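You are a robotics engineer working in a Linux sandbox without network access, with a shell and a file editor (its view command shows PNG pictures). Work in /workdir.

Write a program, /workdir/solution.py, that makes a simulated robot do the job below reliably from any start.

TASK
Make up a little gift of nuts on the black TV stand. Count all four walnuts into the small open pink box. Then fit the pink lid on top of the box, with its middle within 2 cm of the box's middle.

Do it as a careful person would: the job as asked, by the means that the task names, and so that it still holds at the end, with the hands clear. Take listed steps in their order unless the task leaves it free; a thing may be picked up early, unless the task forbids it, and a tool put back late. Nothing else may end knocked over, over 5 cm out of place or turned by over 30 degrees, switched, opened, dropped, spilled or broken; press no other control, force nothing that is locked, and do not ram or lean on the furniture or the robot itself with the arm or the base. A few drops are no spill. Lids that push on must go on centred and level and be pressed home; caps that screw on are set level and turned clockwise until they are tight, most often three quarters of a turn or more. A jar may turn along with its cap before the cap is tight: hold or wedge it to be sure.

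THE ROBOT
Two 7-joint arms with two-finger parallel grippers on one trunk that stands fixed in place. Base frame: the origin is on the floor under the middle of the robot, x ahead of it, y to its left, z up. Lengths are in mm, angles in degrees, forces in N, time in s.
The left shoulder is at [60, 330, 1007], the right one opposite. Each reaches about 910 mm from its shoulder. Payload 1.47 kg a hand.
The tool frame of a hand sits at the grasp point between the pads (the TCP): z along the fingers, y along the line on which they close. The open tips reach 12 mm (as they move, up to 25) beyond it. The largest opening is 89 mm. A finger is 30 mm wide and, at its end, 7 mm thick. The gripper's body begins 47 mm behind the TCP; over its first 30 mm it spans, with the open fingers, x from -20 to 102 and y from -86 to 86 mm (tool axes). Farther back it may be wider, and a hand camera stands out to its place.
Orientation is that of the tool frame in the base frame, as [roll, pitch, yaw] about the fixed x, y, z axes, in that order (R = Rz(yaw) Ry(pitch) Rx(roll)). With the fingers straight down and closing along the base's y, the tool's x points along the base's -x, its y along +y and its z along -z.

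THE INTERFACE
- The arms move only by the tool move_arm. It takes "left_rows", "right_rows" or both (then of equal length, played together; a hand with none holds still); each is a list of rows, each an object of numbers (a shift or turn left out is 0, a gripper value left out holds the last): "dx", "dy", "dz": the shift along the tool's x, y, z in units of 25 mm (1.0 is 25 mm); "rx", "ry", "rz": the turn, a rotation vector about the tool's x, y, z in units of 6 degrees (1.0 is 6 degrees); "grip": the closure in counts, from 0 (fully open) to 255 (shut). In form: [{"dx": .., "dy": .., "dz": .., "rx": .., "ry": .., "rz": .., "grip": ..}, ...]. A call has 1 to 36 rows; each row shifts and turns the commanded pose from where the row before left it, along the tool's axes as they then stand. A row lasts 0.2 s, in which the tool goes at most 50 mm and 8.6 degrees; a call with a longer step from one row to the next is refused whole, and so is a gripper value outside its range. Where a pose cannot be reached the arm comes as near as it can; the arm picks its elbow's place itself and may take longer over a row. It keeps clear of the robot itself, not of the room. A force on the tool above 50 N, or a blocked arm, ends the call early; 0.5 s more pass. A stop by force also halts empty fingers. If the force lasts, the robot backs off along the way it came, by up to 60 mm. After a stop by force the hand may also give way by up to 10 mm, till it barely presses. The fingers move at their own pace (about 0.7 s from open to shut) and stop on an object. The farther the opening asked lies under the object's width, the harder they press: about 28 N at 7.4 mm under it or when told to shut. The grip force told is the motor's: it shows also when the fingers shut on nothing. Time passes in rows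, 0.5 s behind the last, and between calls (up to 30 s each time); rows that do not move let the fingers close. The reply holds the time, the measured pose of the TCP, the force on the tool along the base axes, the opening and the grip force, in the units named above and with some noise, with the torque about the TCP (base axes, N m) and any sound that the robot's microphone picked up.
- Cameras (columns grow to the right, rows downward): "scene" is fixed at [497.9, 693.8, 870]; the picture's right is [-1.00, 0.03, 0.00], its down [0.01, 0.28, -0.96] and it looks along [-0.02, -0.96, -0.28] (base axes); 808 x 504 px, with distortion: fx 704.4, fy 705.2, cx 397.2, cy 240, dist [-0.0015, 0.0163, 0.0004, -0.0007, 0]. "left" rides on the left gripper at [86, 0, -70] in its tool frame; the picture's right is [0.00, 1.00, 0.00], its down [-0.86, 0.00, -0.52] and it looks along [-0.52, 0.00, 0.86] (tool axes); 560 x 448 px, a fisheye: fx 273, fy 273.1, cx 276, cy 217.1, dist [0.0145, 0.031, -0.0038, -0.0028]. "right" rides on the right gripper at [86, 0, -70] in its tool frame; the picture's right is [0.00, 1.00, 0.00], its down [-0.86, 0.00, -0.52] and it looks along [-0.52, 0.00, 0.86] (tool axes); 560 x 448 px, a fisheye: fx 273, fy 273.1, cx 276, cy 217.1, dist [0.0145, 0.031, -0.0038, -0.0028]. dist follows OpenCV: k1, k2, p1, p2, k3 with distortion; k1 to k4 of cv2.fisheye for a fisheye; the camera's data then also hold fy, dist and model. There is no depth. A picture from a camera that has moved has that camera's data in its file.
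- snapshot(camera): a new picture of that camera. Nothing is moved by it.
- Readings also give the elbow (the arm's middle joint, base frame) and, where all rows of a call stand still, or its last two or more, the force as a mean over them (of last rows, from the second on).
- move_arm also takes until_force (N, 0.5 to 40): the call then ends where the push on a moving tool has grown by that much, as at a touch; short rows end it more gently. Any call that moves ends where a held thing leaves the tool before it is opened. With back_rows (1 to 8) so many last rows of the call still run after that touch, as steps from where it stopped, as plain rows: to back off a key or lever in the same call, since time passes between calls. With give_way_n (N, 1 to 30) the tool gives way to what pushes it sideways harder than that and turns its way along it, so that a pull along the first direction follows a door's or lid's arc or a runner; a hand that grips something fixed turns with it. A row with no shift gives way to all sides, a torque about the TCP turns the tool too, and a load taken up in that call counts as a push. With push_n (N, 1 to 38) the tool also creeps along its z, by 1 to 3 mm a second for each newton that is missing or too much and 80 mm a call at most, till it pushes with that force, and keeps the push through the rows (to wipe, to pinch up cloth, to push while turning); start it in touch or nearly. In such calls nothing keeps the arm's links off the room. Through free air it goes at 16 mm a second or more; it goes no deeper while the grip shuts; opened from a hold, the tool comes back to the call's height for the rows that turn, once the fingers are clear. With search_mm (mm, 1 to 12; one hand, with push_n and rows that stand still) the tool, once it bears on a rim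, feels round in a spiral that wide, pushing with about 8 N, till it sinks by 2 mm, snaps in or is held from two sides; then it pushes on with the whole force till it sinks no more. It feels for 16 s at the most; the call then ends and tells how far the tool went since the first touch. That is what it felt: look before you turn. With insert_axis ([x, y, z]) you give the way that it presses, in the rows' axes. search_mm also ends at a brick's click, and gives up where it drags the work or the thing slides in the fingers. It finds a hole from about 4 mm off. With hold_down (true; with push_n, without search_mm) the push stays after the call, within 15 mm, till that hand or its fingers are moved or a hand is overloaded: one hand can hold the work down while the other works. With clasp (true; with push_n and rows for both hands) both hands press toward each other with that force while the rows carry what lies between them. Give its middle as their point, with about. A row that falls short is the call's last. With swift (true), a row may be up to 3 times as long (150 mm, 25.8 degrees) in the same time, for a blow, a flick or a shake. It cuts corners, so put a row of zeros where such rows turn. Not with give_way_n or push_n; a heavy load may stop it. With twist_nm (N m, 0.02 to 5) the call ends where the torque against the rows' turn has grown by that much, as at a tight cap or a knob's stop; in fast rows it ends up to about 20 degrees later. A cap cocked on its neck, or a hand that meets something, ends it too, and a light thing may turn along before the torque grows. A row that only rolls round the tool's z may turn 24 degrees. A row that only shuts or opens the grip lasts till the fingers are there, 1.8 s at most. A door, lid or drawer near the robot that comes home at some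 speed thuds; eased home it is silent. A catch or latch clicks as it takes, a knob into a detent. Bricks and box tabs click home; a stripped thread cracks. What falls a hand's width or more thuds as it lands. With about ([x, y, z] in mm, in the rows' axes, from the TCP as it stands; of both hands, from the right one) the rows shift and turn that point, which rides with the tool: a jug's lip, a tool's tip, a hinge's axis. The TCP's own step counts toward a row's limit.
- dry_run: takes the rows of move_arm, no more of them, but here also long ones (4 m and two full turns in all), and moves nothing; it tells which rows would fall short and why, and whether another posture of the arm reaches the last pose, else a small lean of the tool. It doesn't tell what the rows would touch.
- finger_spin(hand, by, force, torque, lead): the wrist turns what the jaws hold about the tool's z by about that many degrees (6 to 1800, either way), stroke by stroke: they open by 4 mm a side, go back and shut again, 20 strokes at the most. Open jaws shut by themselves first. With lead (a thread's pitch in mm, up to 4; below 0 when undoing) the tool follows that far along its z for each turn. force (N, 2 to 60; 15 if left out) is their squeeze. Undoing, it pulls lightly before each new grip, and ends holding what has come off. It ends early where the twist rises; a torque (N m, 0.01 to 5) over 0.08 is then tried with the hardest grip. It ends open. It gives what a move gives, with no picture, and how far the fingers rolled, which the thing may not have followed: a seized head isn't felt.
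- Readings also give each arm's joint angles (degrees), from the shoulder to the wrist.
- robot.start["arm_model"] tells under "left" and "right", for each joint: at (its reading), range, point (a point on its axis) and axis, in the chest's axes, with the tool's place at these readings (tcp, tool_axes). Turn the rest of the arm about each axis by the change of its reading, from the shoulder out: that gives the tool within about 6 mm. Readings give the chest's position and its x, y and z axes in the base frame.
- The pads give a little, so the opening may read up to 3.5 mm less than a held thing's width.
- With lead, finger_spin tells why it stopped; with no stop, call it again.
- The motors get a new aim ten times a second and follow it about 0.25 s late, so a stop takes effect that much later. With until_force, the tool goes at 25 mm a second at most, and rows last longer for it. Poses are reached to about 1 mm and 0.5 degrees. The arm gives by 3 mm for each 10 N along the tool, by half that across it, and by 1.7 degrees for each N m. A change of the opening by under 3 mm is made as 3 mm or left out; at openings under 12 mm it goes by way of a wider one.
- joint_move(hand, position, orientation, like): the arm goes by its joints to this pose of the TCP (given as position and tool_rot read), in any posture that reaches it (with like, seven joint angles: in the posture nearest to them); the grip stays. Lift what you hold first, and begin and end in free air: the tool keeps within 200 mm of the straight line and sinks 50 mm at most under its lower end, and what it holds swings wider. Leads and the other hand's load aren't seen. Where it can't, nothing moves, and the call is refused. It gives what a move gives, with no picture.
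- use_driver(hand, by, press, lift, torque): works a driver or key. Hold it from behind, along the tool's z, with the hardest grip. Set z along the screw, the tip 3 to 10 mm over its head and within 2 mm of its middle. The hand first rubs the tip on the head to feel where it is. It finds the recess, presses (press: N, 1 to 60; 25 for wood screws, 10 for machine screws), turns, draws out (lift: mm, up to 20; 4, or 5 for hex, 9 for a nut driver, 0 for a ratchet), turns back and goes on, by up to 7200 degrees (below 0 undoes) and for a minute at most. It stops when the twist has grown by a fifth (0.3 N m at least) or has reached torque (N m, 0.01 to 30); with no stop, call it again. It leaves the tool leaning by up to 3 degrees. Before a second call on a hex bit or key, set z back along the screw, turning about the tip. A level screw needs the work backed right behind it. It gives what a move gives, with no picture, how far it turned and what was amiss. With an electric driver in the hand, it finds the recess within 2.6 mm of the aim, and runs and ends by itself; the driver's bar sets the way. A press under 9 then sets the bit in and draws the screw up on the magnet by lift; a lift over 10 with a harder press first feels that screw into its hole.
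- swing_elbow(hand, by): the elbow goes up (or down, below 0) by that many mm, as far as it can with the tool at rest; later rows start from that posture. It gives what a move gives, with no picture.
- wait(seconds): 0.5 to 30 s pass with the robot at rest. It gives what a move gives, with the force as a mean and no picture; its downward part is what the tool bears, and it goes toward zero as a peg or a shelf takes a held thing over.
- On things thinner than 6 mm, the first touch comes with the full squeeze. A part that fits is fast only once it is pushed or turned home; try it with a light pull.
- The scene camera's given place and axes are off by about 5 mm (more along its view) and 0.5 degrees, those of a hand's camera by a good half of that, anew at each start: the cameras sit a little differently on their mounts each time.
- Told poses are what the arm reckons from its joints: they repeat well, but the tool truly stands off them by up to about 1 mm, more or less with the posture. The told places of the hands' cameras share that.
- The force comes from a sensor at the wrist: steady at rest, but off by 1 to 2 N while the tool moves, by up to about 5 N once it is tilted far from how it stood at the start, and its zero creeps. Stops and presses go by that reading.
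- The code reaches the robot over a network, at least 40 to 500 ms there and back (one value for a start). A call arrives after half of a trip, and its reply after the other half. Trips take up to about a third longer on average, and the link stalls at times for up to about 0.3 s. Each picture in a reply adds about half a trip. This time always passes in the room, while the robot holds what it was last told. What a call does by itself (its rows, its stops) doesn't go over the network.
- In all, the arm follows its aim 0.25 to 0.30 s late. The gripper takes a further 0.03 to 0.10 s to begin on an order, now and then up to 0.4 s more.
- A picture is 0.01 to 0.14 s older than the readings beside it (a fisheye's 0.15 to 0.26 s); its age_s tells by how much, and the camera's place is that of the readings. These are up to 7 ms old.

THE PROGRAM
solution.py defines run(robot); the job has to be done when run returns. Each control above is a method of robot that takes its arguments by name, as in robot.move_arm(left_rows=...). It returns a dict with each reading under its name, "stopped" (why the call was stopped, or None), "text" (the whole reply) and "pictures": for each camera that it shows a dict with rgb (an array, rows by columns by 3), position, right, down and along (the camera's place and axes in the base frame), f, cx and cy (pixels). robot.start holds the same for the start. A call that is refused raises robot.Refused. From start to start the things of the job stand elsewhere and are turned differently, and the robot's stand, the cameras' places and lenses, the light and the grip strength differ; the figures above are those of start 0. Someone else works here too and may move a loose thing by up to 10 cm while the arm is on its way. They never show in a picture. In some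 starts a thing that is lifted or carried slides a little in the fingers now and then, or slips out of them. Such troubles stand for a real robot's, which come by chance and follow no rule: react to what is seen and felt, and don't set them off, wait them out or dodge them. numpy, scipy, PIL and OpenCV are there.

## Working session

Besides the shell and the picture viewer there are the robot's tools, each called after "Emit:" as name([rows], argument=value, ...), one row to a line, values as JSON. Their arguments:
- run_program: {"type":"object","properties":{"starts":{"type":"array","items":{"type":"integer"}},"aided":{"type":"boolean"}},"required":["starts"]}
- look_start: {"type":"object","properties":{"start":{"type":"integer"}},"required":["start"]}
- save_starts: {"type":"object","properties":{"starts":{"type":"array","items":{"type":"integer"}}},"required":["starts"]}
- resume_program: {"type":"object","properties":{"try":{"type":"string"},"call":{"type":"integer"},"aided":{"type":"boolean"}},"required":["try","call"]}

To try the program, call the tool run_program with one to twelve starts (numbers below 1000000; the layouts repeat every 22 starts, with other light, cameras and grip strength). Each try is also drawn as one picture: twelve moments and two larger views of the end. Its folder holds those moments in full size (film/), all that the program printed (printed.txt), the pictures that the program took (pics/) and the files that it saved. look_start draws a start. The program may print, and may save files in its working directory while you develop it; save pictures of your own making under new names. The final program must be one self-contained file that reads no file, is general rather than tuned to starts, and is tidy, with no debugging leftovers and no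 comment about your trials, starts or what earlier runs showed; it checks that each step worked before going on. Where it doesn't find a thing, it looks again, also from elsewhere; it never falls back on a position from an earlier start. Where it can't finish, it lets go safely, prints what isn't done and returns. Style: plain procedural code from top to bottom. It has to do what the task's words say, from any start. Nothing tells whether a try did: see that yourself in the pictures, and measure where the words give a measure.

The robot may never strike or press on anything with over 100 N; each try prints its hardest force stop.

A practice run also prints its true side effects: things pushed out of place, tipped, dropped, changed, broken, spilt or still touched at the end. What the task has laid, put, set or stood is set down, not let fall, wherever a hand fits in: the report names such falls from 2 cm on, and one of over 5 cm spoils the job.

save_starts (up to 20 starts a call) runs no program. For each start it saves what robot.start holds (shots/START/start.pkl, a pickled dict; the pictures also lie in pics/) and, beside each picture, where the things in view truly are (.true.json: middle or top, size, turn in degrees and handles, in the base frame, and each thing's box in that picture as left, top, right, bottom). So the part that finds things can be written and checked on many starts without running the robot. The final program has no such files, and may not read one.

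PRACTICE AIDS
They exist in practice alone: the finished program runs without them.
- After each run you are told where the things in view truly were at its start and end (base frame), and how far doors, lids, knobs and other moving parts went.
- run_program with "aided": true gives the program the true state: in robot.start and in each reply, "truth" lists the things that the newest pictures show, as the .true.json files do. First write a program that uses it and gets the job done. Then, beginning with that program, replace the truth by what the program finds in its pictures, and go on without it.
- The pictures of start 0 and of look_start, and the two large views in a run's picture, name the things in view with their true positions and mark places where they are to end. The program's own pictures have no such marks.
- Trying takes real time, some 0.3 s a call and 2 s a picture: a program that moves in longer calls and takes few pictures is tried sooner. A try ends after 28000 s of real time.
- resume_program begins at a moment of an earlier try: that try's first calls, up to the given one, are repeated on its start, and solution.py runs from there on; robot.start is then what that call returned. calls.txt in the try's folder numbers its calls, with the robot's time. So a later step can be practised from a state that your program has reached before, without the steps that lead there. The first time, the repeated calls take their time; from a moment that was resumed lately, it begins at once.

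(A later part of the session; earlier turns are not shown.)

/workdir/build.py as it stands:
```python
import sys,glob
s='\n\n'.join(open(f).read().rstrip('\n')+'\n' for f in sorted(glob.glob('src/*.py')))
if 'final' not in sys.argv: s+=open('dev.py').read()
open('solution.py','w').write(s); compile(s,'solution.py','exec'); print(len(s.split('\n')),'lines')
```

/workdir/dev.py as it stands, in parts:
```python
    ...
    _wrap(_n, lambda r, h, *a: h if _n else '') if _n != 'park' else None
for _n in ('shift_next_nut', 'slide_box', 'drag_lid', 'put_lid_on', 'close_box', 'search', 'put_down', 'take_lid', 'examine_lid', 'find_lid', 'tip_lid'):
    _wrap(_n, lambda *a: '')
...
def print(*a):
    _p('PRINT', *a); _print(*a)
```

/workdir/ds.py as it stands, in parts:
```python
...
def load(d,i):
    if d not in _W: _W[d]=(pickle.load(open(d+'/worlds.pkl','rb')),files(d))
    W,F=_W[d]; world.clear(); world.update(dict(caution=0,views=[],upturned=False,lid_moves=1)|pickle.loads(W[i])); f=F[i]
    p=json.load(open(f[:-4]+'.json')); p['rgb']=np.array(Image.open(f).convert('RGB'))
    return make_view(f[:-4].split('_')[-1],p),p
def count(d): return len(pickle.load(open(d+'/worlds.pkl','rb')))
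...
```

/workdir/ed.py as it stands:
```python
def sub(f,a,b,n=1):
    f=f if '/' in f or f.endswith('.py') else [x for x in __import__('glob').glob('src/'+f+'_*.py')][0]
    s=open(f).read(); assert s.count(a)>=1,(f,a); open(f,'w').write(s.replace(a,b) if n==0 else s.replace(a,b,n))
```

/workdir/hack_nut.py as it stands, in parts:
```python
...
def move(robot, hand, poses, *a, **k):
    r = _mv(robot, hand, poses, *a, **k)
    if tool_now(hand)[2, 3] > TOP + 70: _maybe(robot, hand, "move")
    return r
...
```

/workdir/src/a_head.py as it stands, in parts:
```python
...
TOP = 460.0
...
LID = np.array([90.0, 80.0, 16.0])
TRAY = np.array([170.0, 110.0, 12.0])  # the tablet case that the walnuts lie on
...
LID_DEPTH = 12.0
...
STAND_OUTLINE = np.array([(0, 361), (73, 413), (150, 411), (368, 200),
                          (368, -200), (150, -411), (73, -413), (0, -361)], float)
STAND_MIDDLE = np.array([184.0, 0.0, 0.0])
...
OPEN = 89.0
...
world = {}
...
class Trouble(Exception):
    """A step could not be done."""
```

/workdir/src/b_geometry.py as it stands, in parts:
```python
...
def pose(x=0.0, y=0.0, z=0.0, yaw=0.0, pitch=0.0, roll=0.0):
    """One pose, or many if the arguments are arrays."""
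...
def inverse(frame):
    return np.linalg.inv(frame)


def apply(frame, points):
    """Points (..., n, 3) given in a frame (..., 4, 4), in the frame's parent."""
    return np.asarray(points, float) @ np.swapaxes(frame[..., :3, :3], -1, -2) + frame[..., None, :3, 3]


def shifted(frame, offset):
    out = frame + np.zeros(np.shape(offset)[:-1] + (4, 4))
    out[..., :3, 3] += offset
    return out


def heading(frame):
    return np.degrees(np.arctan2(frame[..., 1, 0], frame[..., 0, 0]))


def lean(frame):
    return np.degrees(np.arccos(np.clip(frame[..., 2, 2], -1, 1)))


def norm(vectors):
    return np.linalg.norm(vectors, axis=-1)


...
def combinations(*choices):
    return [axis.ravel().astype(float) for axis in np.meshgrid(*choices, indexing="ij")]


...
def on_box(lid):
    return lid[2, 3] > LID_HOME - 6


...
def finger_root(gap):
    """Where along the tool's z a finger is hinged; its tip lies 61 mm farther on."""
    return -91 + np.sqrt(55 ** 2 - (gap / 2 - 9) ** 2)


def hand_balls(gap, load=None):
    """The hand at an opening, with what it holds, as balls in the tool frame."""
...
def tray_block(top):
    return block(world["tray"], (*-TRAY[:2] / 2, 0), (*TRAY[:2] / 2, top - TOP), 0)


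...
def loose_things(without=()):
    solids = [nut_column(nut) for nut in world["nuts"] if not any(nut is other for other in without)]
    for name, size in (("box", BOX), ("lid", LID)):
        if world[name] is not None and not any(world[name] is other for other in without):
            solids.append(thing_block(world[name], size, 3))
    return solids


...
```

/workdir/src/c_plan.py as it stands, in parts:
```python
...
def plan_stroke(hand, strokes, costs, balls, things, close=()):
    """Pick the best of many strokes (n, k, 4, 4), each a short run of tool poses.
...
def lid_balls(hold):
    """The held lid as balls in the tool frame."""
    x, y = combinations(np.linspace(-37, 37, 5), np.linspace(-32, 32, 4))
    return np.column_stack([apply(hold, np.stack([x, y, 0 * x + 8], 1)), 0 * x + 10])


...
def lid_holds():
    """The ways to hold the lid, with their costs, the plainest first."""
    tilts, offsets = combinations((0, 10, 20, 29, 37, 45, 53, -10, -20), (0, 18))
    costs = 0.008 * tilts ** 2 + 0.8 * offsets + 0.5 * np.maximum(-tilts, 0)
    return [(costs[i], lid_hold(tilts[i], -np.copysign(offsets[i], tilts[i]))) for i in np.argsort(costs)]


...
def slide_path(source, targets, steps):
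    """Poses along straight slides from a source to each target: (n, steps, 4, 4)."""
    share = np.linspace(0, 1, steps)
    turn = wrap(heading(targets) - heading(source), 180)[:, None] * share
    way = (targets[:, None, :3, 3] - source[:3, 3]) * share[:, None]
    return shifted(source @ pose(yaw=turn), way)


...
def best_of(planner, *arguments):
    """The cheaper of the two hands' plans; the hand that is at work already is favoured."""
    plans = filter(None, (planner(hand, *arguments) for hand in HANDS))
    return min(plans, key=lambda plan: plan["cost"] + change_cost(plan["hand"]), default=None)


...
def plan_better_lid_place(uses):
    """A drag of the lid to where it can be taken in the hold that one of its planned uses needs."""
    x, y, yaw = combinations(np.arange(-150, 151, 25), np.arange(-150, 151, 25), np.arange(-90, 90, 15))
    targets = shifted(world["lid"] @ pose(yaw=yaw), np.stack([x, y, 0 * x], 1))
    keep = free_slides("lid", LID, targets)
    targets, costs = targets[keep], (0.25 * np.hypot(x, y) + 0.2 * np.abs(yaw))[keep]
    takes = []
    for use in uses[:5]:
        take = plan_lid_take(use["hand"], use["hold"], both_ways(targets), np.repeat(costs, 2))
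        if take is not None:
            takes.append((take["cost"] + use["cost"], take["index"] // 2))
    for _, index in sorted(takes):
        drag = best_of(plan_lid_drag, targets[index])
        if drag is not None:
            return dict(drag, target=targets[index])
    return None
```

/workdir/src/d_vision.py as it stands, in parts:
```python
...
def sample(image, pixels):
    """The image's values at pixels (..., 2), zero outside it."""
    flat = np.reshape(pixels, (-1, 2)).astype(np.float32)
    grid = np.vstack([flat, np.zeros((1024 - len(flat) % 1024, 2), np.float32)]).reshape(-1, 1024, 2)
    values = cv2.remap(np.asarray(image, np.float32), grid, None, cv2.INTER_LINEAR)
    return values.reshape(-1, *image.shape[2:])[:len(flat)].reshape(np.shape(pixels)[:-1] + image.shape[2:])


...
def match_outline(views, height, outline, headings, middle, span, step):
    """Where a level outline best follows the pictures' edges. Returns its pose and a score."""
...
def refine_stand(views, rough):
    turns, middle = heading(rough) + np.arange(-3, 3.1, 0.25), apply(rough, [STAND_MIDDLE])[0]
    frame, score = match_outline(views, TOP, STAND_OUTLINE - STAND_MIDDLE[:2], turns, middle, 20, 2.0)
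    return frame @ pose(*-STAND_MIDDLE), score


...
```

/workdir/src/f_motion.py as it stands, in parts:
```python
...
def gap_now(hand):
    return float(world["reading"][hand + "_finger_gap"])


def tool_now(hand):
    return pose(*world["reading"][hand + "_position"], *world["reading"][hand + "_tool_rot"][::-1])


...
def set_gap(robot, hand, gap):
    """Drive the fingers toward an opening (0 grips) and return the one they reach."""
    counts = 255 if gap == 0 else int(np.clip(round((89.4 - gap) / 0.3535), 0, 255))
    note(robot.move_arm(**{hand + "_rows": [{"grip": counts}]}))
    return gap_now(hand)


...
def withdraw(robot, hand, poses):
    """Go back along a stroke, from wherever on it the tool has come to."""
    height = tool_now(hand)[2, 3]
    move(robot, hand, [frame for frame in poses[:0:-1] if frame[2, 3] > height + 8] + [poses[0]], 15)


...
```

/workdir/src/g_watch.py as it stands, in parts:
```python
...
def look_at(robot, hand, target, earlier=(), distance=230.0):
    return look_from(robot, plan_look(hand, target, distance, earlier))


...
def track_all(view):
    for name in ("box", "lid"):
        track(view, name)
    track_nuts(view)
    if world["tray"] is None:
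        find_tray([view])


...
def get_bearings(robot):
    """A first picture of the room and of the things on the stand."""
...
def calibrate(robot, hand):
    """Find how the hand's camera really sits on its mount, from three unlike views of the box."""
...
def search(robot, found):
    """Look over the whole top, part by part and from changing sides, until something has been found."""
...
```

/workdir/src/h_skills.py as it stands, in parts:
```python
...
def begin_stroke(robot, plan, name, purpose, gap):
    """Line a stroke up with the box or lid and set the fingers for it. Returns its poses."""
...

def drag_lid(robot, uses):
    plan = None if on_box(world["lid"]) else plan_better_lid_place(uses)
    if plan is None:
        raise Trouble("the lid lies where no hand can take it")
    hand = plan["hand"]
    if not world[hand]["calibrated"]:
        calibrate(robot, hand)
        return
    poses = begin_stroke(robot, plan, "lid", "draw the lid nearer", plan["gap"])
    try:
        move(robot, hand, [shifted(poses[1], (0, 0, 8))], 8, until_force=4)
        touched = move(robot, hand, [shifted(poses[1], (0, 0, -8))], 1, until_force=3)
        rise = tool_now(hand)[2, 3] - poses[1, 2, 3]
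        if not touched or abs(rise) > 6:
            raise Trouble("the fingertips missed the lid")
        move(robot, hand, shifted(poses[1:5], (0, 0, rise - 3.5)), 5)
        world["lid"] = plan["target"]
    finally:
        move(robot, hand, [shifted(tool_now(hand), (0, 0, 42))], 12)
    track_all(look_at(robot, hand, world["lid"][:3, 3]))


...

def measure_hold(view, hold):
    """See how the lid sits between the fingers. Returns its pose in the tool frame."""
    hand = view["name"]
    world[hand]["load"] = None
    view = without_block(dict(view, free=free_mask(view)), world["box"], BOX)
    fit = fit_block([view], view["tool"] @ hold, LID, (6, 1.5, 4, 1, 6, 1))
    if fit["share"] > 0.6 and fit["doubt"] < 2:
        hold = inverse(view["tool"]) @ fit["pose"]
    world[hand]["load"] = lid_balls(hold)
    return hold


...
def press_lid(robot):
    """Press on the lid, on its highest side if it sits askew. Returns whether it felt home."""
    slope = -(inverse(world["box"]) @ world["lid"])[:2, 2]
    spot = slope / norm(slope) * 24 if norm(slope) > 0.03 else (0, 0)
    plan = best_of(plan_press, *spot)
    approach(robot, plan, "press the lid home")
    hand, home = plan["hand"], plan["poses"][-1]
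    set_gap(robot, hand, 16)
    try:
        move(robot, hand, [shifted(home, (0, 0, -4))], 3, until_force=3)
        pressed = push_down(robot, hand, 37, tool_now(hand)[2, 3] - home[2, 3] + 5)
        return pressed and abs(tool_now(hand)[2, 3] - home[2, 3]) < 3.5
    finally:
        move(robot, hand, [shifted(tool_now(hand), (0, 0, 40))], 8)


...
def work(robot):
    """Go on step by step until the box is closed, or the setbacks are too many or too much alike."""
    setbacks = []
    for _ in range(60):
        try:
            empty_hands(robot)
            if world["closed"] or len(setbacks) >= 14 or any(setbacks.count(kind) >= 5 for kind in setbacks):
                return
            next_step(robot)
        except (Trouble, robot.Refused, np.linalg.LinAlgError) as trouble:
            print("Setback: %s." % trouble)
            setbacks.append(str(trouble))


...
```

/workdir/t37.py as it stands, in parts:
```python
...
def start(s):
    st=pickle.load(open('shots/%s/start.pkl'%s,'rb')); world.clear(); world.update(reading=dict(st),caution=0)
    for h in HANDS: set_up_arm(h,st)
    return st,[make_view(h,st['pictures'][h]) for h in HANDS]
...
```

View /workdir/m1.png

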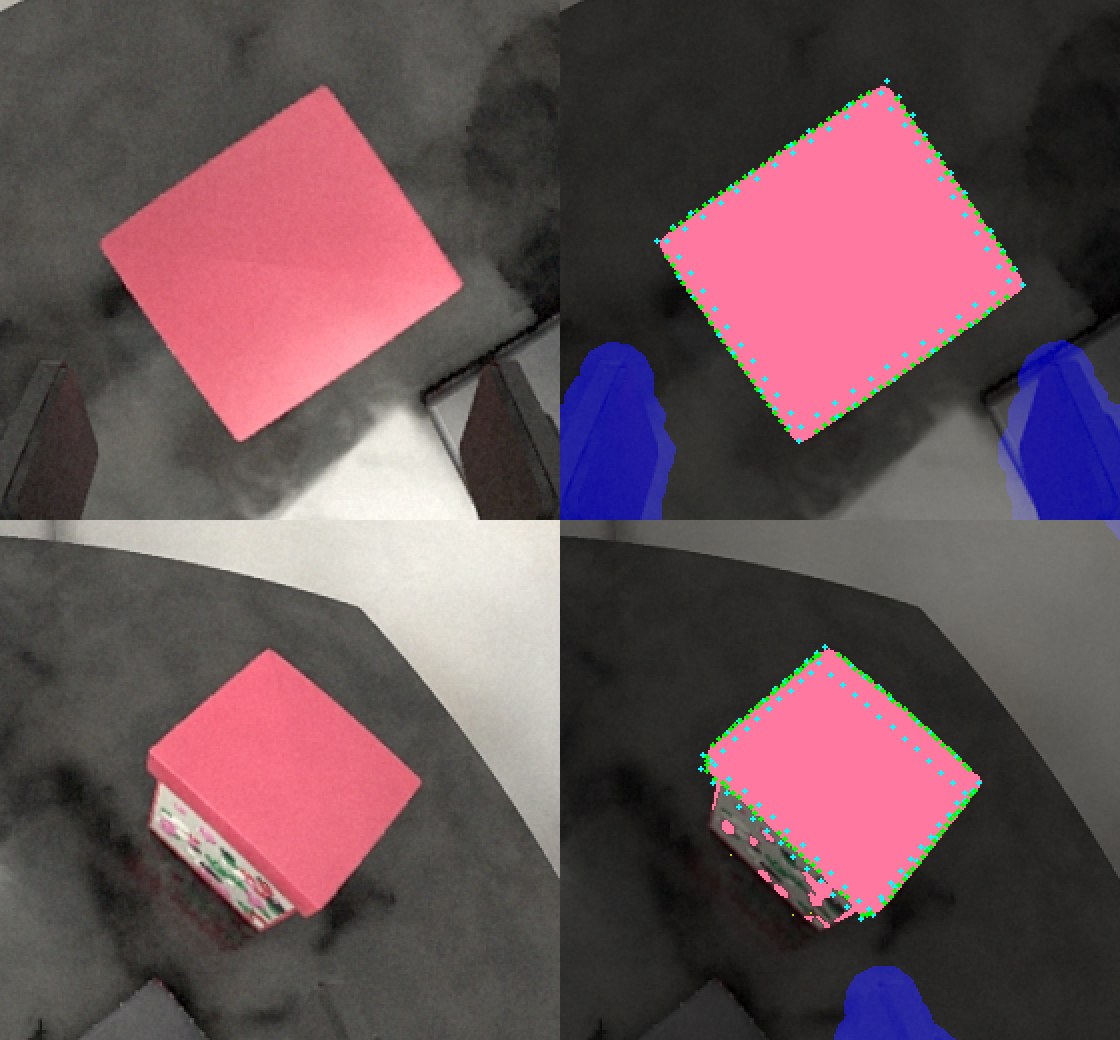

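```bash
cd /workdir && python - <<'E'
import glob,re,numpy as np
D=[]
for f in sorted(glob.glob('runs/0[12]*/log.txt')):
    L=open(f).read().split('\n'); row=[]
    for i,l in enumerate(L):
        m=re.search(r'approach press the lid home \w+ cost \S+ end \(\S+ \S+ (\S+)',l)
        if m:
            for j in range(i,min(i+40,len(L))):
                if '= push_down' in L[j]:
                    z=re.search(r' at \(\S+ \S+ (\S+)',L[j-1]); 
                    if z: row.append(round(float(z.group(1))-float(m.group(1)),1))
                    break
    if row: D.append(row)
print([r for r in D])
E
python - <<'E'
import os; os.chdir('/workdir')
from ed import sub
# stand
sub('d','''def refine_stand(views, rough):
    turns, middle = heading(rough) + np.arange(-3, 3.1, 0.25), apply(rough, [STAND_MIDDLE])[0]
    frame, score = match_outline(views, TOP, STAND_OUTLINE - STAND_MIDDLE[:2], turns, middle, 20, 2.0)
    return frame @ pose(*-STAND_MIDDLE), score
''','''def refine_stand(views, rough):
    """The search is wide, since the shelves below have the top's outline and may mislead a coarse match."""
    turns, middle = heading(rough) + np.arange(-12, 12.1, 0.4), apply(rough, [STAND_MIDDLE])[0]
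    frame, score = match_outline(views, TOP, STAND_OUTLINE - STAND_MIDDLE[:2], turns, middle, 70, 2.0)
    return frame @ pose(*-STAND_MIDDLE), score
''')
# floor is no walnut
sub('e','''    while depth.max() > 3 and len(discs) < 12:
''','''    ring = apply(pose(yaw=np.arange(0, 360, 10)), [(1.8, 0, 0)])[:, 0, :2]
    while depth.max() > 3 and len(discs) < 12:
''')
sub('e','''        if 0.5 * radius < inner < 1.6 * radius:
''','''        around = sample(view["tan"], middle + radius * ring)
        floor = around.mean() > 0.45 and (around * (1 - sample(region, middle + radius * ring))).mean() > 0.15
        if 0.5 * radius < inner < 1.6 * radius and not floor:
''')
sub('g','''    middle = np.mean([nut["at"] for nut in world["nuts"]], 0) if world["tray"] is None else world["tray"][:3, 3]
''','''    middle = np.median([nut["at"] for nut in world["nuts"]], 0) if world["tray"] is None else world["tray"][:3, 3]
''')
sub('h','''        move(robot, hand, poses[1:], 8, until_force=5)
        if nut_share''','''        if move(robot, hand, poses[1:], 8, until_force=5) and tool_now(hand)[2, 3] > poses[-1, 2, 3] + 18:
            raise Trouble("something is in the fingers' way")
        if nut_share''')
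# closing
sub('h','''    felt_home = False
    for presses in range(5):''','''    felt_home = 0
    for presses in range(5):''')
sub('h','''        if lean(lid) < 2 and (felt_home and raised < 3 or presses > 1 and raised < 1.5):
            world["closed"] = True
            return
        felt_home = press_lid(robot)
''','''        if felt_home > 1 or lean(lid) < 2 and (felt_home and raised < 3 or presses > 1 and raised < 1.5):
            world["closed"] = True
            return
        felt_home = felt_home + 1 if press_lid(robot) else 0
''')
E
grep -n "def plan_lid_drag" -A14 src/c_plan.py
```

```text
[[0.0], [-0.6], [-0.3], [0.0], [-0.3], [0.0], [-0.2], [-0.3], [-0.7], [0.1], [-0.3], [0.3], [-1.1], [-0.2], [0.1], [0.6], [-0.9], [-0.9], [0.1], [-0.5], [-0.3], [-0.8], [-0.4], [-0.2], [-0.9], [-0.6], [-0.7], [0.1], [-1.0], [-0.7], [0.0], [-0.3, -0.1, -0.4, -0.4, -0.1, -0.2, -0.6, -0.2, -0.4, -0.2, -0.4, 0.0, -0.4, -0.5, -0.5, -0.6, -0.7, -0.3, -0.3, -0.2, -0.4, -0.4, -0.5, -0.2, -0.3, -0.5, -0.6, -0.3, -0.3, -0.3, -0.4, -0.2], [0.1, 7.4, -0.2, 12.0, 2.1, 1.5, -0.1, 2.2], [-0.4, -0.3, -0.6, -0.4], [-0.2], [0.0], [-0.2], [0.0], [-0.6], [0.1], [0.0], [-0.3], [-1.6], [-0.8], [-0.1], [0.7], [-0.4], [0.1], [0.2], [0.2], [0.0], [-0.4], [-0.8, -0.9, -1.4, -1.1, -0.9, -0.8, -1.0, -1.1, -1.0]]
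264:def plan_lid_drag(hand, target):
265-    """Set two fingertips on the lid's plate and slide it to the target."""
266-    yaw, tilt, offset = combinations(np.arange(0, 360, 15), (0, 15, 25, 35, 45, 55, -15), (0, -14))
267-    face, gap = (LID[2] - LID_DEPTH, 36) if world["upturned"] else (LID[2], 62)
268-    corner = np.stack([-16 * np.sign(tilt), 0 * tilt, 0 * tilt + finger_root(gap) + 61], 1)
269-    touch = pose(yaw=yaw) @ pose(offset, 0, face, 0, -tilt, 180) @ pose(*-corner.T)
270-    strokes = slide_path(world["lid"], target[None], 4)[:, [0, 0, 1, 2, 3, 3]] @ touch[:, None]
271-    strokes[:, [0, -1], 2, 3] += 40
272-    costs = 0.008 * tilt ** 2 + 0.6 * np.abs(offset)
273-    plan = plan_stroke(hand, strokes, costs, hand_balls(gap), loose_things([world["lid"]]))
274-    return plan and dict(plan, gap=gap)
275-
276-
277-def plan_box_slide(hand, target):
278-    """Pinch one of the box's walls and slide the box to the target."""
```

```bash
cd /workdir && python - <<'E'
from ed import sub
s=open('src/c_plan.py').read()
a=s.index('def plan_lid_drag'); b=s.index('def plan_box_slide')
s=s[:a]+'''def plan_lid_slide(hand, target, tools, costs, gap):
    """Slide the lid to the target, with the tool at one of the given poses in the lid's frame."""
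    strokes = slide_path(world["lid"], target[None], 4)[:, [0, 0, 1, 2, 3, 3]] @ tools[:, None]
    strokes[:, [0, -1], 2, 3] += 50
    things, close = loose_things([world["lid"]]), [tray_block(TOP + TRAY[2])]
    plan = plan_stroke(hand, strokes, costs, hand_balls(gap), things, close)
    return plan and dict(plan, target=target, gap=gap)


def plan_gripped_slide(hand, target):
    costs, holds = zip(*lid_holds())
    grips = pose(yaw=np.array([0, 180]))[:, None] @ inverse(np.array(holds))
    return plan_lid_slide(hand, target, grips.reshape(-1, 4, 4), np.tile(costs, 2), OPEN)


def plan_fingertip_slide(hand, target):
    """Two fingertips on its plate draw a lid that cannot be gripped; the wider apart, the better they turn it."""
    yaw, tilt, offset = combinations(np.arange(0, 360, 15), (0, 15, 25, 35, 45, 55, -15), (0, -14))
    costs = 0.008 * tilt ** 2 + 0.6 * np.abs(offset)
    for gap in (36,) if world["upturned"] else (60, 36):
        corner = np.stack([-16 * np.sign(tilt), 0 * tilt, 0 * tilt + finger_root(gap) + 61], 1)
        touch = pose(offset, 0, LID[2] - LID_DEPTH * world["upturned"], 0, -tilt, 180) @ pose(*-corner.T)
        plan = plan_lid_slide(hand, target, pose(yaw=yaw) @ touch, costs, gap)
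        if plan is not None:
            return plan
    return None


'''+s[b:]
open('src/c_plan.py','w').write(s)
sub('c','''        drag = best_of(plan_lid_drag, targets[index])
        if drag is not None:
            return dict(drag, target=targets[index])
''','''        slide = best_of(plan_gripped_slide, targets[index]) or best_of(plan_fingertip_slide, targets[index])
        if slide is not None:
            return slide
''')
sub('c','"""A drag of the lid to where','"""A slide of the lid to where')
s=open('src/h_skills.py').read()
a=s.index('def drag_lid'); b=s.index('def measure_hold')
s=s[:a]+'''def grip_lid(robot, hand, poses):
    """Come down through the poses and close the fingers on the lid's sides."""
    if move(robot, hand, poses, 6, until_force=5) or abs(set_gap(robot, hand, 0) - LID[1]) > 3.5:
        set_gap(robot, hand, OPEN)
        raise Trouble("the fingers missed the lid")


def touch_lid(robot, hand, goal):
    """Feel for the lid's plate with the fingertips. Returns how far above the goal they meet it."""
    move(robot, hand, [shifted(goal, (0, 0, 8))], 8, until_force=4)
    touched = move(robot, hand, [shifted(goal, (0, 0, -8))], 1, until_force=3)
    rise = tool_now(hand)[2, 3] - goal[2, 3]
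    if not touched or abs(rise) > 6:
        raise Trouble("the fingertips missed the lid")
    return rise


def slide_lid(robot, uses):
    plan = None if on_box(world["lid"]) else plan_better_lid_place(uses)
    if plan is None:
        raise Trouble("the lid lies where no hand can take it")
    hand = plan["hand"]
    if not world[hand]["calibrated"]:
        calibrate(robot, hand)
        return
    poses = begin_stroke(robot, plan, "lid", "slide the lid", plan["gap"])
    try:
        if plan["gap"] == OPEN:
            grip_lid(robot, hand, poses[1:2])
            rise = 1
        else:
            rise = touch_lid(robot, hand, poses[1]) - 3
        move(robot, hand, shifted(poses[1:5], (0, 0, rise)), 5, until_force=15)
        world["lid"] = plan["target"]
    finally:
        set_gap(robot, hand, plan["gap"])
        move(robot, hand, [shifted(tool_now(hand), (0, 0, 50))], 12)
    track_all(look_at(robot, hand, world["lid"][:3, 3]))


# ---------------------------------------------------------------- the lid

def take_lid(robot, plan, hold):
    hand = plan["hand"]
    poses = begin_stroke(robot, plan, "lid", "take the lid", OPEN)
    try:
        world["lid"] = None
        grip_lid(robot, hand, poses[1:])
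        world[hand].update(load=lid_balls(hold), width=gap_now(hand), source=dict(plan, poses=poses))
    finally:
        withdraw(robot, hand, poses)


'''+s[b:]
s=s.replace('drag_lid(robot, uses)','slide_lid(robot, uses)')
s=s.replace('return pressed and abs(tool_now(hand)[2, 3] - home[2, 3]) < 3.5','return pressed and -3.5 < tool_now(hand)[2, 3] - home[2, 3] < 1.8')
s=s.replace('len(setbacks) >= 14 or any(setbacks.count(kind) >= 5','len(setbacks) >= 18 or any(setbacks.count(kind) >= 6')
open('src/h_skills.py','w').write(s)
d=open('dev.py').read().replace("'drag_lid'","'slide_lid'"); open('dev.py','w').write(d)
E
python build.py; cat > t39.py <<'E'
from ds import *
import time,os
from multiprocessing import Pool
def one(s):
    cv2.setNumThreads(1)
    st=pickle.load(open('shots/%s/start.pkl'%s,'rb')); world.clear()
    class R: start=st
    t=time.process_time(); get_bearings(R); t=time.process_time()-t
    T=[]
    for c in ('left','right','scene'):
        j=json.load(open('shots/%s/pics/000_%s.true.json'%(s,c))); T+=j if isinstance(j,list) else j.get('things',j)
    tr=lambda n:[np.array(x['centre']) for x in T if x['name']==n]
    e=lambda n,p:-1 if p is None or not tr(n) else min(norm(c[:2]-p[:2]) for c in tr(n))
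    f=lambda k:None if world[k] is None else world[k][:3,3]
    return '%s(%d) stand %.0f %.0f %.1f box %.0f lid %.0f tray %.0f bowl %.0f nuts %s %.0fs'%(s,int(s)%22,*world['stand'][:2,3],heading(world['stand']),e('bead box',f('box')),e('bead box lid',f('lid')),e('tablet case',f('tray')),e('pedestal bowl',world['bowl']),[round(e('walnut',n['at'])) for n in world['nuts']],t)
if __name__=='__main__':
    S=sys.argv[1:] or sorted(os.listdir('shots'),key=lambda s:(int(s)%22,int(s)))
    with Pool(2) as p:
        for l in p.imap(one,S): print(l)
E
python t39.py
```

```text
1999 lines
0(0) stand 421 -172 -24.0 box 2 lid 2 tray 1 bowl 2 nuts [1, 1, 1, 1] 2s
22(0) stand 424 -177 -24.0 box 3 lid 4 tray 3 bowl 5 nuts [4, 3, 4, 3] 2s
1(1) stand 557 -110 20.8 box 5 lid 5 tray 7 bowl 14 nuts [5, 4, 8, 6] 2s
23(1) stand 559 -111 20.8 box 4 lid 5 tray 6 bowl 12 nuts [4, 4, 3, 5] 2s
2(2) stand 562 -105 21.2 box 3 lid 2 tray 3 bowl 6 nuts [3, 4, 2, 4] 2s
24(2) stand 563 -118 20.8 box 8 lid 8 tray 4 bowl 7 nuts [6, 7, 6, 7] 2s
200(2) stand 565 -113 20.8 box 7 lid 6 tray 5 bowl 4 nuts [4, 5, 5, 5] 2s
3(3) stand 526 -5 20.8 box 1 lid 2 tray 3 bowl 15 nuts [1, 5, 6, 6] 2s
25(3) stand 522 -7 21.6 box 8 lid 6 tray -1 bowl -1 nuts [7, 4, 4, 4] 2s
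201(3) stand 528 -2 20.8 box 1 lid 4 tray 1 bowl 4 nuts [1, 2, 2, 4] 2s
4(4) stand 559 32 21.2 box 3 lid 5 tray 6 bowl 3 nuts [5, 5, 6, 8] 2s
26(4) stand 559 30 20.8 box 2 lid 2 tray 5 bowl 4 nuts [4, 4, 6] 2s
202(4) stand 561 33 20.8 box 4 lid 1 tray 2 bowl 9 nuts [2, 3, 2, 1] 2s
5(5) stand 561 -111 21.2 box 7 lid 3 tray 5 bowl 2 nuts [5, 6, 5, 5] 2s
27(5) stand 564 -105 21.6 box 6 lid 5 tray 3 bowl 3 nuts [2, 2, 4, 3] 2s
203(5) stand 559 -105 20.4 box 3 lid 4 tray 5 bowl 6 nuts [4, 3, 5, 4] 2s
6(6) stand 598 1 21.2 box 4 lid 5 tray 2 bowl 1 nuts [5, 5, 6, 7] 2s
28(6) stand 599 8 20.8 box 4 lid 2 tray 2 bowl 4 nuts [1, 1, 4, 5] 2s
204(6) stand 600 -4 20.8 box 5 lid 8 tray 6 bowl 2 nuts [5, 6, 5, 6] 2s
7(7) stand 558 -108 21.2 box 2 lid 0 tray 5 bowl 9 nuts [3, 3, 3, 3] 2s
29(7) stand 561 -111 21.2 box 5 lid 3 tray 3 bowl 4 nuts [3, 4, 3, 1] 2s
205(7) stand 559 -112 21.2 box 2 lid 3 tray 4 bowl 3 nuts [1, 2, 3, 5] 2s
8(8) stand 422 -171 -23.6 box 3 lid 2 tray -1 bowl 4 nuts [4, 3, 4, 6] 2s
30(8) stand 423 -172 -24.0 box 4 lid 1 tray 3 bowl 4 nuts [2, 2, 2, 4] 2s
206(8) stand 425 -172 -24.0 box 2 lid 5 tray -1 bowl 5 nuts [6, 8, 5, 10] 2s
9(9) stand 566 -38 21.2 box 2 lid 2 tray 1 bowl 3 nuts [1, 1, 1, 1] 2s
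31(9) stand 557 -37 20.4 box 5 lid 5 tray 7 bowl 10 nuts [6, 6, 8, 12] 2s
207(9) stand 559 -39 20.8 box 4 lid 3 tray 7 bowl 8 nuts [3, 5, 4, 5] 2s
10(10) stand 420 -173 -24.0 box 3 lid 1 tray 2 bowl 4 nuts [1, 3, 1, 1] 2s
32(10) stand 422 -172 -24.0 box 2 lid 5 tray -1 bowl 4 nuts [10, 9, 2, 4] 2s
208(10) stand 417 -174 -24.0 box 8 lid 10 tray -1 bowl 6 nuts [9, 10, 8, 9] 2s
1000(10) stand 424 -172 -24.0 box 5 lid 4 tray 6 bowl 1 nuts [3, 3, 4, 3] 2s
11(11) stand 488 -34 20.4 box 4 lid 3 tray 3 bowl 6 nuts [4, 4, 4, 11] 2s
33(11) stand 491 -32 20.8 box 1 lid 3 tray 2 bowl 1 nuts [1, 3, 2, 2] 2s
209(11) stand 485 -39 21.2 box 6 lid 7 tray 7 bowl 5 nuts [6, 5, 6, 7] 2s
1001(11) stand 491 -39 21.2 box 3 lid 3 tray 3 bowl 5 nuts [2, 3, 1, 3] 2s
12(12) stand 563 -44 21.2 box 4 lid 4 tray 5 bowl 4 nuts [4, 4, 3, 3] 2s
34(12) stand 559 -35 21.2 box 2 lid 3 tray 6 bowl 8 nuts [3, 4, 4, 3] 2s
210(12) stand 558 -37 21.2 box 5 lid 4 tray 5 bowl 14 nuts [3, 3, 4, 3] 2s
1002(12) stand 559 -38 20.8 box 2 lid 1 tray 2 bowl 9 nuts [2, 2, 3, 3] 2s
13(13) stand 527 -6 20.4 box 2 lid 5 tray 5 bowl 7 nuts [2, 4, 4] 2s
35(13) stand 528 2 20.8 box 3 lid 4 tray 1 bowl 2 nuts [2, 1, 3, 1] 2s
211(13) stand 522 -6 20.8 box 6 lid 5 tray 7 bowl 5 nuts [5, 5, 4, 4] 2s
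1003(13) stand 526 4 20.8 box 10 lid 5 tray 2 bowl 5 nuts [3, 3, 0, 3] 2s
14(14) stand 595 -5 21.2 box 3 lid 3 tray 4 bowl 3 nuts [3, 3, 4, 4] 2s
36(14) stand 592 -1 21.2 box 5 lid 3 tray 5 bowl 6 nuts [3, 3, 3, 2] 2s
1004(14) stand 596 -1 21.2 box 2 lid 4 tray 5 bowl 9 nuts [1, 1, 1, 3] 2s
15(15) stand 557 -103 20.8 box 5 lid 2 tray 5 bowl 7 nuts [2, 3, 3, 3] 2s
37(15) stand 562 -109 21.6 box 5 lid 3 tray 1 bowl 2 nuts [4, 3, 3, 2] 2s
1005(15) stand 559 -107 20.8 box 3 lid 3 tray 5 bowl 4 nuts [3, 3, 6, 5] 2s
16(16) stand 559 -116 20.8 box 6 lid 8 tray 6 bowl 11 nuts [6, 6, 8, 6] 2s
38(16) stand 565 -114 21.2 box 5 lid 5 tray 6 bowl 6 nuts [5, 6, 4, 5] 2s
1006(16) stand 559 -106 20.4 box 23 lid 4 tray 19 bowl -1 nuts [3, 6, 5, 4] 2s
17(17) stand 522 -72 21.2 box 6 lid 4 tray 5 bowl 5 nuts [3, 3, 3, 2] 2s
39(17) stand 524 -72 21.2 box 4 lid 2 tray 4 bowl 5 nuts [3, 2, 2, 2] 2s
1007(17) stand 522 -73 21.2 box 4 lid 3 tray 6 bowl 5 nuts [4, 4, 4, 10] 2s
18(18) stand 524 -72 21.2 box 2 lid 3 tray 4 bowl 11 nuts [2, 1, 2, 1] 2s
19(19) stand 526 -70 20.8 box 5 lid 3 tray 2 bowl 1 nuts [2, 3, 2, 4] 2s
20(20) stand 526 -74 21.2 box 3 lid 3 tray 1 bowl 4 nuts [3, 3, 2, 3] 2s
21(21) stand 373 -227 -23.2 box 3 lid 6 tray 1 bowl 3 nuts [1, 1, 1, 1] 2s
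```

Emit:
run_program(starts=[212,213,214,215,216,217,218,219,220,221,228,231])

```text
start 212: the program ran to its end; ended at 371 s after 255 calls; force stops 1, the hardest at 60 N; side effects: none; picture: runs/032_start212/film.png
truly, at the start (base frame, mm): walnut middle [714.0, -49.0, 487.0], turned -135.0 degrees; bead box middle [570.0, 211.0, 498.0], turned -154.0 degrees; walnut middle [651.0, -42.0, 487.0], turned -135.0 degrees; walnut middle [686.0, 21.0, 487.0], turned -135.0 degrees; walnut middle [639.0, 45.0, 487.0], turned 19.0 degrees; bead box lid middle [687.0, 304.0, 468.0], turned 75.0 degrees; glass paperweight middle [710.0, -186.0, 491.0], turned -69.0 degrees; pedestal bowl middle [818.0, -129.0, 537.0], turned -69.0 degrees; tablet case middle [669.0, -4.0, 466.0], turned -61.0 degrees; old telephone handset middle [799.0, -275.0, 504.0], turned -57.0 degrees; slim telephone middle [799.0, -275.0, 475.0], turned -57.0 degrees
truly, at the end (base frame, mm): bead box middle [575.0, 206.0, 498.0], turned -155.0 degrees; bead box lid middle [576.0, 206.0, 532.0], turned 25.0 degrees; small photo frame middle [250.0, 629.0, 1096.0], turned -45.0 degrees; keepsake plaque middle [126.0, 689.0, 1094.0], turned -49.0 degrees
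truly, parts that move: disc tray slides from 0 (shut) to 135 (open) mm: 0 at the start, 0 to 0 on the way, 0 at the end; disc player eject button slides from 0 (shut) to 2 (open) mm: -0 at the start, -0 to -0 on the way, -0 at the end
Setback: the left arm was stopped on its way: stopped (left hand): the force on the tool passed its limit at 60 N (the readings are from after the stop); the commanded pose is now the measured one.
Setback: the lid is not where it was.
Done: the walnuts are in the box and the lid is pressed home.

start 213: the program ran to its end; ended at 460 s after 314 calls; force stops 0; side effects: none; picture: runs/032_start213/film.png
truly, at the start (base frame, mm): walnut middle [679.0, -155.0, 487.0], turned -135.0 degrees; bead box middle [655.0, 230.0, 498.0], turned 22.0 degrees; walnut middle [615.0, -148.0, 487.0], turned -135.0 degrees; walnut middle [651.0, -85.0, 487.0], turned -135.0 degrees; walnut middle [590.0, -102.0, 487.0], turned 136.0 degrees; bead box lid middle [528.0, 134.0, 468.0], turned 159.0 degrees; pedestal bowl middle [783.0, -235.0, 537.0], turned -69.0 degrees; glass paperweight middle [674.0, -292.0, 491.0], turned -69.0 degrees; tablet case middle [633.0, -110.0, 466.0], turned -61.0 degrees; old telephone handset middle [764.0, -381.0, 504.0], turned -57.0 degrees; slim telephone middle [764.0, -381.0, 475.0], turned -57.0 degrees; book middle [691.0, -163.0, 335.0], turned 23.0 degrees; book middle [691.0, -163.0, 317.0], turned 18.0 degrees
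truly, at the end (base frame, mm): bead box middle [664.0, 228.0, 498.0], turned 22.0 degrees; bead box lid middle [664.0, 228.0, 532.0], turned -158.0 degrees; small photo frame middle [215.0, 523.0, 1096.0], turned -45.0 degrees
truly, parts that move: disc player eject button slides from 0 (shut) to 2 (open) mm: -0 at the start, -0 to -0 on the way, -0 at the end; disc tray slides from 0 (shut) to 135 (open) mm: 0 at the start, 0 to 0 on the way, 0 at the end; disc player play button slides from 0 (shut) to 2 (open) mm: -0 at the start, -0 to -0 on the way, -0 at the end
Setback: the box is not where it was.
Done: the walnuts are in the box and the lid is pressed home.

start 214: the program ran to its end; ended at 446 s after 247 calls; force stops 0; side effects: none; picture: runs/032_start214/film.png
truly, at the start (base frame, mm): walnut middle [679.0, -155.0, 487.0], turned -135.0 degrees; bead box middle [686.0, 51.0, 498.0], turned -93.0 degrees; walnut middle [615.0, -148.0, 487.0], turned -135.0 degrees; walnut middle [651.0, -85.0, 487.0], turned -135.0 degrees; walnut middle [594.0, -71.0, 487.0], turned -135.0 degrees; bead box lid middle [602.0, 157.0, 468.0], turned -127.0 degrees; glass paperweight middle [674.0, -292.0, 491.0], turned -69.0 degrees; tablet case middle [633.0, -110.0, 466.0], turned -61.0 degrees; pedestal bowl middle [783.0, -235.0, 537.0], turned -69.0 degrees; old telephone handset middle [764.0, -381.0, 504.0], turned -57.0 degrees
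truly, at the end (base frame, mm): walnut middle [705.0, 52.0, 479.0], turned 76.0 degrees; bead box middle [682.0, 42.0, 498.0], turned -115.0 degrees; walnut middle [689.0, 17.0, 481.0], turned 43.0 degrees; bead box lid middle [683.0, 42.0, 532.0], turned -115.0 degrees
truly, parts that move: disc tray slides from 0 (shut) to 135 (open) mm: 0 at the start, 0 to 0 on the way, 0 at the end
Done: the walnuts are in the box and the lid is pressed home.

start 215: the program ran to its end; ended at 327 s after 226 calls; force stops 0; side effects: none; picture: runs/032_start215/film.png
truly, at the start (base frame, mm): walnut middle [643.0, -120.0, 487.0], turned -135.0 degrees; bead box middle [496.0, 162.0, 498.0], turned 95.0 degrees; walnut middle [580.0, -113.0, 487.0], turned -135.0 degrees; walnut middle [615.0, -49.0, 487.0], turned -135.0 degrees; walnut middle [549.0, -29.0, 487.0], turned 147.0 degrees; bead box lid middle [579.0, 244.0, 468.0], turned 43.0 degrees; pedestal bowl middle [747.0, -199.0, 537.0], turned -69.0 degrees; glass paperweight middle [639.0, -257.0, 491.0], turned -69.0 degrees; tablet case middle [598.0, -75.0, 466.0], turned -61.0 degrees; old telephone handset middle [729.0, -346.0, 504.0], turned -57.0 degrees; slim telephone middle [729.0, -346.0, 475.0], turned -57.0 degrees
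truly, at the end (base frame, mm): bead box middle [492.0, 159.0, 498.0], turned 95.0 degrees; bead box lid middle [493.0, 159.0, 532.0], turned 95.0 degrees
truly, parts that move: disc tray slides from 0 (shut) to 135 (open) mm: 0 at the start, 0 to 0 on the way, 0 at the end
Done: the walnuts are in the box and the lid is pressed home.

start 216: the program ran to its end; ended at 339 s after 216 calls; force stops 0; side effects: none; picture: runs/032_start216/film.png
truly, at the start (base frame, mm): walnut middle [643.0, -120.0, 487.0], turned -135.0 degrees; bead box middle [620.0, 172.0, 498.0], turned 127.0 degrees; walnut middle [580.0, -113.0, 487.0], turned -135.0 degrees; walnut middle [615.0, -49.0, 487.0], turned -135.0 degrees; walnut middle [538.0, -40.0, 487.0], turned -114.0 degrees; bead box lid middle [499.0, 221.0, 468.0], turned -95.0 degrees; glass paperweight middle [639.0, -257.0, 491.0], turned -69.0 degrees; pedestal bowl middle [747.0, -199.0, 537.0], turned -69.0 degrees; tablet case middle [598.0, -75.0, 466.0], turned -61.0 degrees; old telephone handset middle [729.0, -346.0, 504.0], turned -57.0 degrees; slim telephone middle [729.0, -346.0, 475.0], turned -57.0 degrees
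truly, at the end (base frame, mm): bead box middle [631.0, 168.0, 498.0], turned 126.0 degrees; bead box lid middle [632.0, 168.0, 532.0], turned 126.0 degrees; small photo frame middle [180.0, 559.0, 1096.0], turned -45.0 degrees
truly, parts that move: disc tray slides from 0 (shut) to 135 (open) mm: 0 at the start, 0 to 0 on the way, 0 at the end
Done: the walnuts are in the box and the lid is pressed home.

start 217: the program ran to its end; ended at 338 s after 229 calls; force stops 0; side effects: none; picture: runs/032_start217/film.png
truly, at the start (base frame, mm): walnut middle [643.0, -120.0, 487.0], turned -135.0 degrees; bead box middle [651.0, 92.0, 498.0], turned 51.0 degrees; walnut middle [580.0, -113.0, 487.0], turned -135.0 degrees; walnut middle [615.0, -49.0, 487.0], turned -135.0 degrees; walnut middle [568.0, -26.0, 487.0], turned 67.0 degrees; bead box lid middle [519.0, 72.0, 468.0], turned 140.0 degrees; glass paperweight middle [639.0, -257.0, 491.0], turned -69.0 degrees; pedestal bowl middle [747.0, -199.0, 537.0], turned -69.0 degrees; old telephone handset middle [729.0, -346.0, 504.0], turned -57.0 degrees; slim telephone middle [729.0, -346.0, 475.0], turned -57.0 degrees; tablet case middle [598.0, -75.0, 466.0], turned -61.0 degrees
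truly, at the end (base frame, mm): bead box middle [655.0, 101.0, 498.0], turned 52.0 degrees; bead box lid middle [655.0, 102.0, 532.0], turned -128.0 degrees
truly, parts that move: disc tray slides from 0 (shut) to 135 (open) mm: 0 at the start, 0 to 0 on the way, 0 at the end
Setback: the lid is not where it was.
Done: the walnuts are in the box and the lid is pressed home.

start 218: the program ran to its end; ended at 343 s after 202 calls; force stops 0; side effects: none; picture: runs/032_start218/film.png
truly, at the start (base frame, mm): walnut middle [643.0, -120.0, 487.0], turned -135.0 degrees; bead box middle [486.0, 236.0, 498.0], turned -58.0 degrees; walnut middle [580.0, -113.0, 487.0], turned -135.0 degrees; walnut middle [615.0, -49.0, 487.0], turned -135.0 degrees; walnut middle [569.0, -16.0, 487.0], turned 32.0 degrees; bead box lid middle [683.0, 164.0, 468.0], turned -10.0 degrees; pedestal bowl middle [747.0, -200.0, 537.0], turned -69.0 degrees; glass paperweight middle [639.0, -257.0, 491.0], turned -69.0 degrees; tablet case middle [598.0, -75.0, 466.0], turned -61.0 degrees; old telephone handset middle [729.0, -346.0, 504.0], turned -57.0 degrees; slim telephone middle [729.0, -346.0, 475.0], turned -57.0 degrees; book middle [656.0, -128.0, 335.0], turned 23.0 degrees; book middle [656.0, -128.0, 317.0], turned 18.0 degrees
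truly, at the end (base frame, mm): bead box middle [489.0, 243.0, 498.0], turned -58.0 degrees; bead box lid middle [490.0, 242.0, 532.0], turned 122.0 degrees
truly, parts that move: disc tray slides from 0 (shut) to 135 (open) mm: 0 at the start, 0 to 0 on the way, 0 at the end
Done: the walnuts are in the box and the lid is pressed home.

start 219: the program ran to its end; ended at 419 s after 229 calls; force stops 0; side effects: none; picture: runs/032_start219/film.png
truly, at the start (base frame, mm): walnut middle [420.0, -340.0, 487.0], turned 180.0 degrees; bead box middle [534.0, -91.0, 498.0], turned 16.0 degrees; walnut middle [380.0, -290.0, 487.0], turned 180.0 degrees; walnut middle [450.0, -270.0, 487.0], turned 180.0 degrees; walnut middle [452.0, -218.0, 487.0], turned -45.0 degrees; bead box lid middle [673.0, -89.0, 468.0], turned 10.0 degrees; pedestal bowl middle [437.0, -470.0, 537.0], turned -114.0 degrees; glass paperweight middle [320.0, -434.0, 491.0], turned -114.0 degrees; tablet case middle [420.0, -276.0, 466.0], turned -106.0 degrees; old telephone handset middle [320.0, -560.0, 504.0], turned -102.0 degrees; slim telephone middle [320.0, -560.0, 475.0], turned -102.0 degrees
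truly, at the end (base frame, mm): walnut middle [539.0, -102.0, 508.0], turned 5.0 degrees; bead box middle [535.0, -88.0, 498.0], turned 16.0 degrees; walnut middle [527.0, -72.0, 509.0], turned -162.0 degrees; walnut middle [537.0, -105.0, 479.0], turned -30.0 degrees; bead box lid middle [536.0, -87.0, 532.0], turned 16.0 degrees; pedestal bowl middle [437.0, -470.0, 537.0], turned -114.0 degrees; glass paperweight middle [320.0, -434.0, 491.0], turned -114.0 degrees; old telephone handset middle [320.0, -560.0, 504.0], turned -102.0 degrees
truly, parts that move: disc tray slides from 0 (shut) to 135 (open) mm: 0 at the start, 0 to 0 on the way, 0 at the end
Done: the walnuts are in the box and the lid is pressed home.

start 220: the program ran to its end; ended at 336 s after 231 calls; force stops 0; side effects: none; picture: runs/032_start220/film.png
truly, at the start (base frame, mm): walnut middle [470.0, -290.0, 487.0], turned 180.0 degrees; bead box middle [569.0, -20.0, 498.0], turned 153.0 degrees; walnut middle [430.0, -240.0, 487.0], turned 180.0 degrees; walnut middle [500.0, -220.0, 487.0], turned 180.0 degrees; walnut middle [470.0, -170.0, 487.0], turned 180.0 degrees; bead box lid middle [707.0, 25.0, 468.0], turned 36.0 degrees; pedestal bowl middle [487.0, -420.0, 537.0], turned -114.0 degrees; glass paperweight middle [370.0, -384.0, 491.0], turned -114.0 degrees; tablet case middle [470.0, -226.0, 466.0], turned -106.0 degrees; old telephone handset middle [370.0, -510.0, 504.0], turned -102.0 degrees; slim telephone middle [370.0, -510.0, 475.0], turned -102.0 degrees
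truly, at the end (base frame, mm): bead box middle [581.0, -23.0, 498.0], turned 153.0 degrees; bead box lid middle [581.0, -23.0, 532.0], turned 153.0 degrees; keepsake plaque middle [577.0, 648.0, 1094.0], turned -94.0 degrees; old telephone handset middle [370.0, -510.0, 504.0], turned -102.0 degrees; pedestal bowl middle [487.0, -420.0, 537.0], turned -114.0 degrees; glass paperweight middle [370.0, -384.0, 491.0], turned -114.0 degrees
truly, parts that move: disc tray slides from 0 (shut) to 135 (open) mm: 0 at the start, 0 to 0 on the way, 0 at the end
Done: the walnuts are in the box and the lid is pressed home.

start 221: the program ran to its end; ended at 406 s after 253 calls; force stops 0; side effects: none; picture: runs/032_start221/film.png
truly, at the start (base frame, mm): walnut middle [679.0, -155.0, 487.0], turned -135.0 degrees; bead box middle [523.0, 198.0, 498.0], turned 47.0 degrees; walnut middle [615.0, -148.0, 487.0], turned -135.0 degrees; walnut middle [651.0, -85.0, 487.0], turned -135.0 degrees; walnut middle [594.0, -71.0, 487.0], turned -135.0 degrees; bead box lid middle [672.0, 185.0, 468.0], turned 139.0 degrees; tablet case middle [633.0, -110.0, 466.0], turned -61.0 degrees; glass paperweight middle [674.0, -292.0, 491.0], turned -69.0 degrees; pedestal bowl middle [783.0, -235.0, 537.0], turned -69.0 degrees; old telephone handset middle [764.0, -381.0, 504.0], turned -57.0 degrees; slim telephone middle [764.0, -381.0, 475.0], turned -57.0 degrees
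truly, at the end (base frame, mm): bead box middle [528.0, 196.0, 498.0], turned 48.0 degrees; bead box lid middle [529.0, 195.0, 532.0], turned -132.0 degrees; small photo frame middle [215.0, 523.0, 1096.0], turned -45.0 degrees; keepsake plaque middle [90.0, 583.0, 1094.0], turned -49.0 degrees
truly, parts that move: disc tray slides from 0 (shut) to 135 (open) mm: 0 at the start, 0 to 0 on the way, 0 at the end
Setback: the lid is not where it was.
Done: the walnuts are in the box and the lid is pressed home.

start 228: the program ran to its end; ended at 342 s after 233 calls; force stops 0; side effects: none; picture: runs/032_start228/film.png
truly, at the start (base frame, mm): walnut middle [470.0, -290.0, 487.0], turned 180.0 degrees; bead box middle [731.0, -1.0, 498.0], turned -157.0 degrees; walnut middle [430.0, -240.0, 487.0], turned 180.0 degrees; walnut middle [520.0, -184.0, 487.0], turned -80.0 degrees; walnut middle [470.0, -170.0, 487.0], turned 180.0 degrees; bead box lid middle [619.0, 78.0, 468.0], turned -80.0 degrees; pedestal bowl middle [487.0, -420.0, 537.0], turned -114.0 degrees; tablet case middle [470.0, -226.0, 466.0], turned -106.0 degrees; glass paperweight middle [370.0, -384.0, 491.0], turned -114.0 degrees; old telephone handset middle [370.0, -510.0, 504.0], turned -102.0 degrees; slim telephone middle [370.0, -510.0, 475.0], turned -102.0 degrees; book middle [473.0, -304.0, 335.0], turned -22.0 degrees
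truly, at the end (base frame, mm): bead box middle [737.0, -7.0, 498.0], turned -156.0 degrees; bead box lid middle [736.0, -6.0, 532.0], turned -156.0 degrees; old telephone handset middle [370.0, -510.0, 504.0], turned -102.0 degrees; pedestal bowl middle [487.0, -420.0, 537.0], turned -114.0 degrees; glass paperweight middle [370.0, -384.0, 491.0], turned -114.0 degrees
truly, parts that move: disc tray slides from 0 (shut) to 135 (open) mm: 0 at the start, 0 to 0 on the way, 0 at the end
Done: the walnuts are in the box and the lid is pressed home.

start 231: the program ran to its end; ended at 359 s after 216 calls; force stops 0; side effects: none; picture: runs/032_start231/film.png
truly, at the start (base frame, mm): walnut middle [608.0, -85.0, 487.0], turned -135.0 degrees; bead box middle [523.0, 127.0, 498.0], turned -163.0 degrees; walnut middle [544.0, -78.0, 487.0], turned -135.0 degrees; walnut middle [580.0, -14.0, 487.0], turned -135.0 degrees; walnut middle [513.0, -27.0, 487.0], turned -37.0 degrees; bead box lid middle [460.0, 237.0, 468.0], turned -166.0 degrees; tablet case middle [562.0, -39.0, 466.0], turned -61.0 degrees
truly, at the end (base frame, mm): bead box middle [533.0, 125.0, 498.0], turned -163.0 degrees; bead box lid middle [534.0, 124.0, 532.0], turned -163.0 degrees; small photo frame middle [144.0, 594.0, 1096.0], turned -45.0 degrees
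truly, parts that move: disc tray slides from 0 (shut) to 135 (open) mm: 0 at the start, 0 to 0 on the way, 0 at the end
Done: the walnuts are in the box and the lid is pressed home.
```

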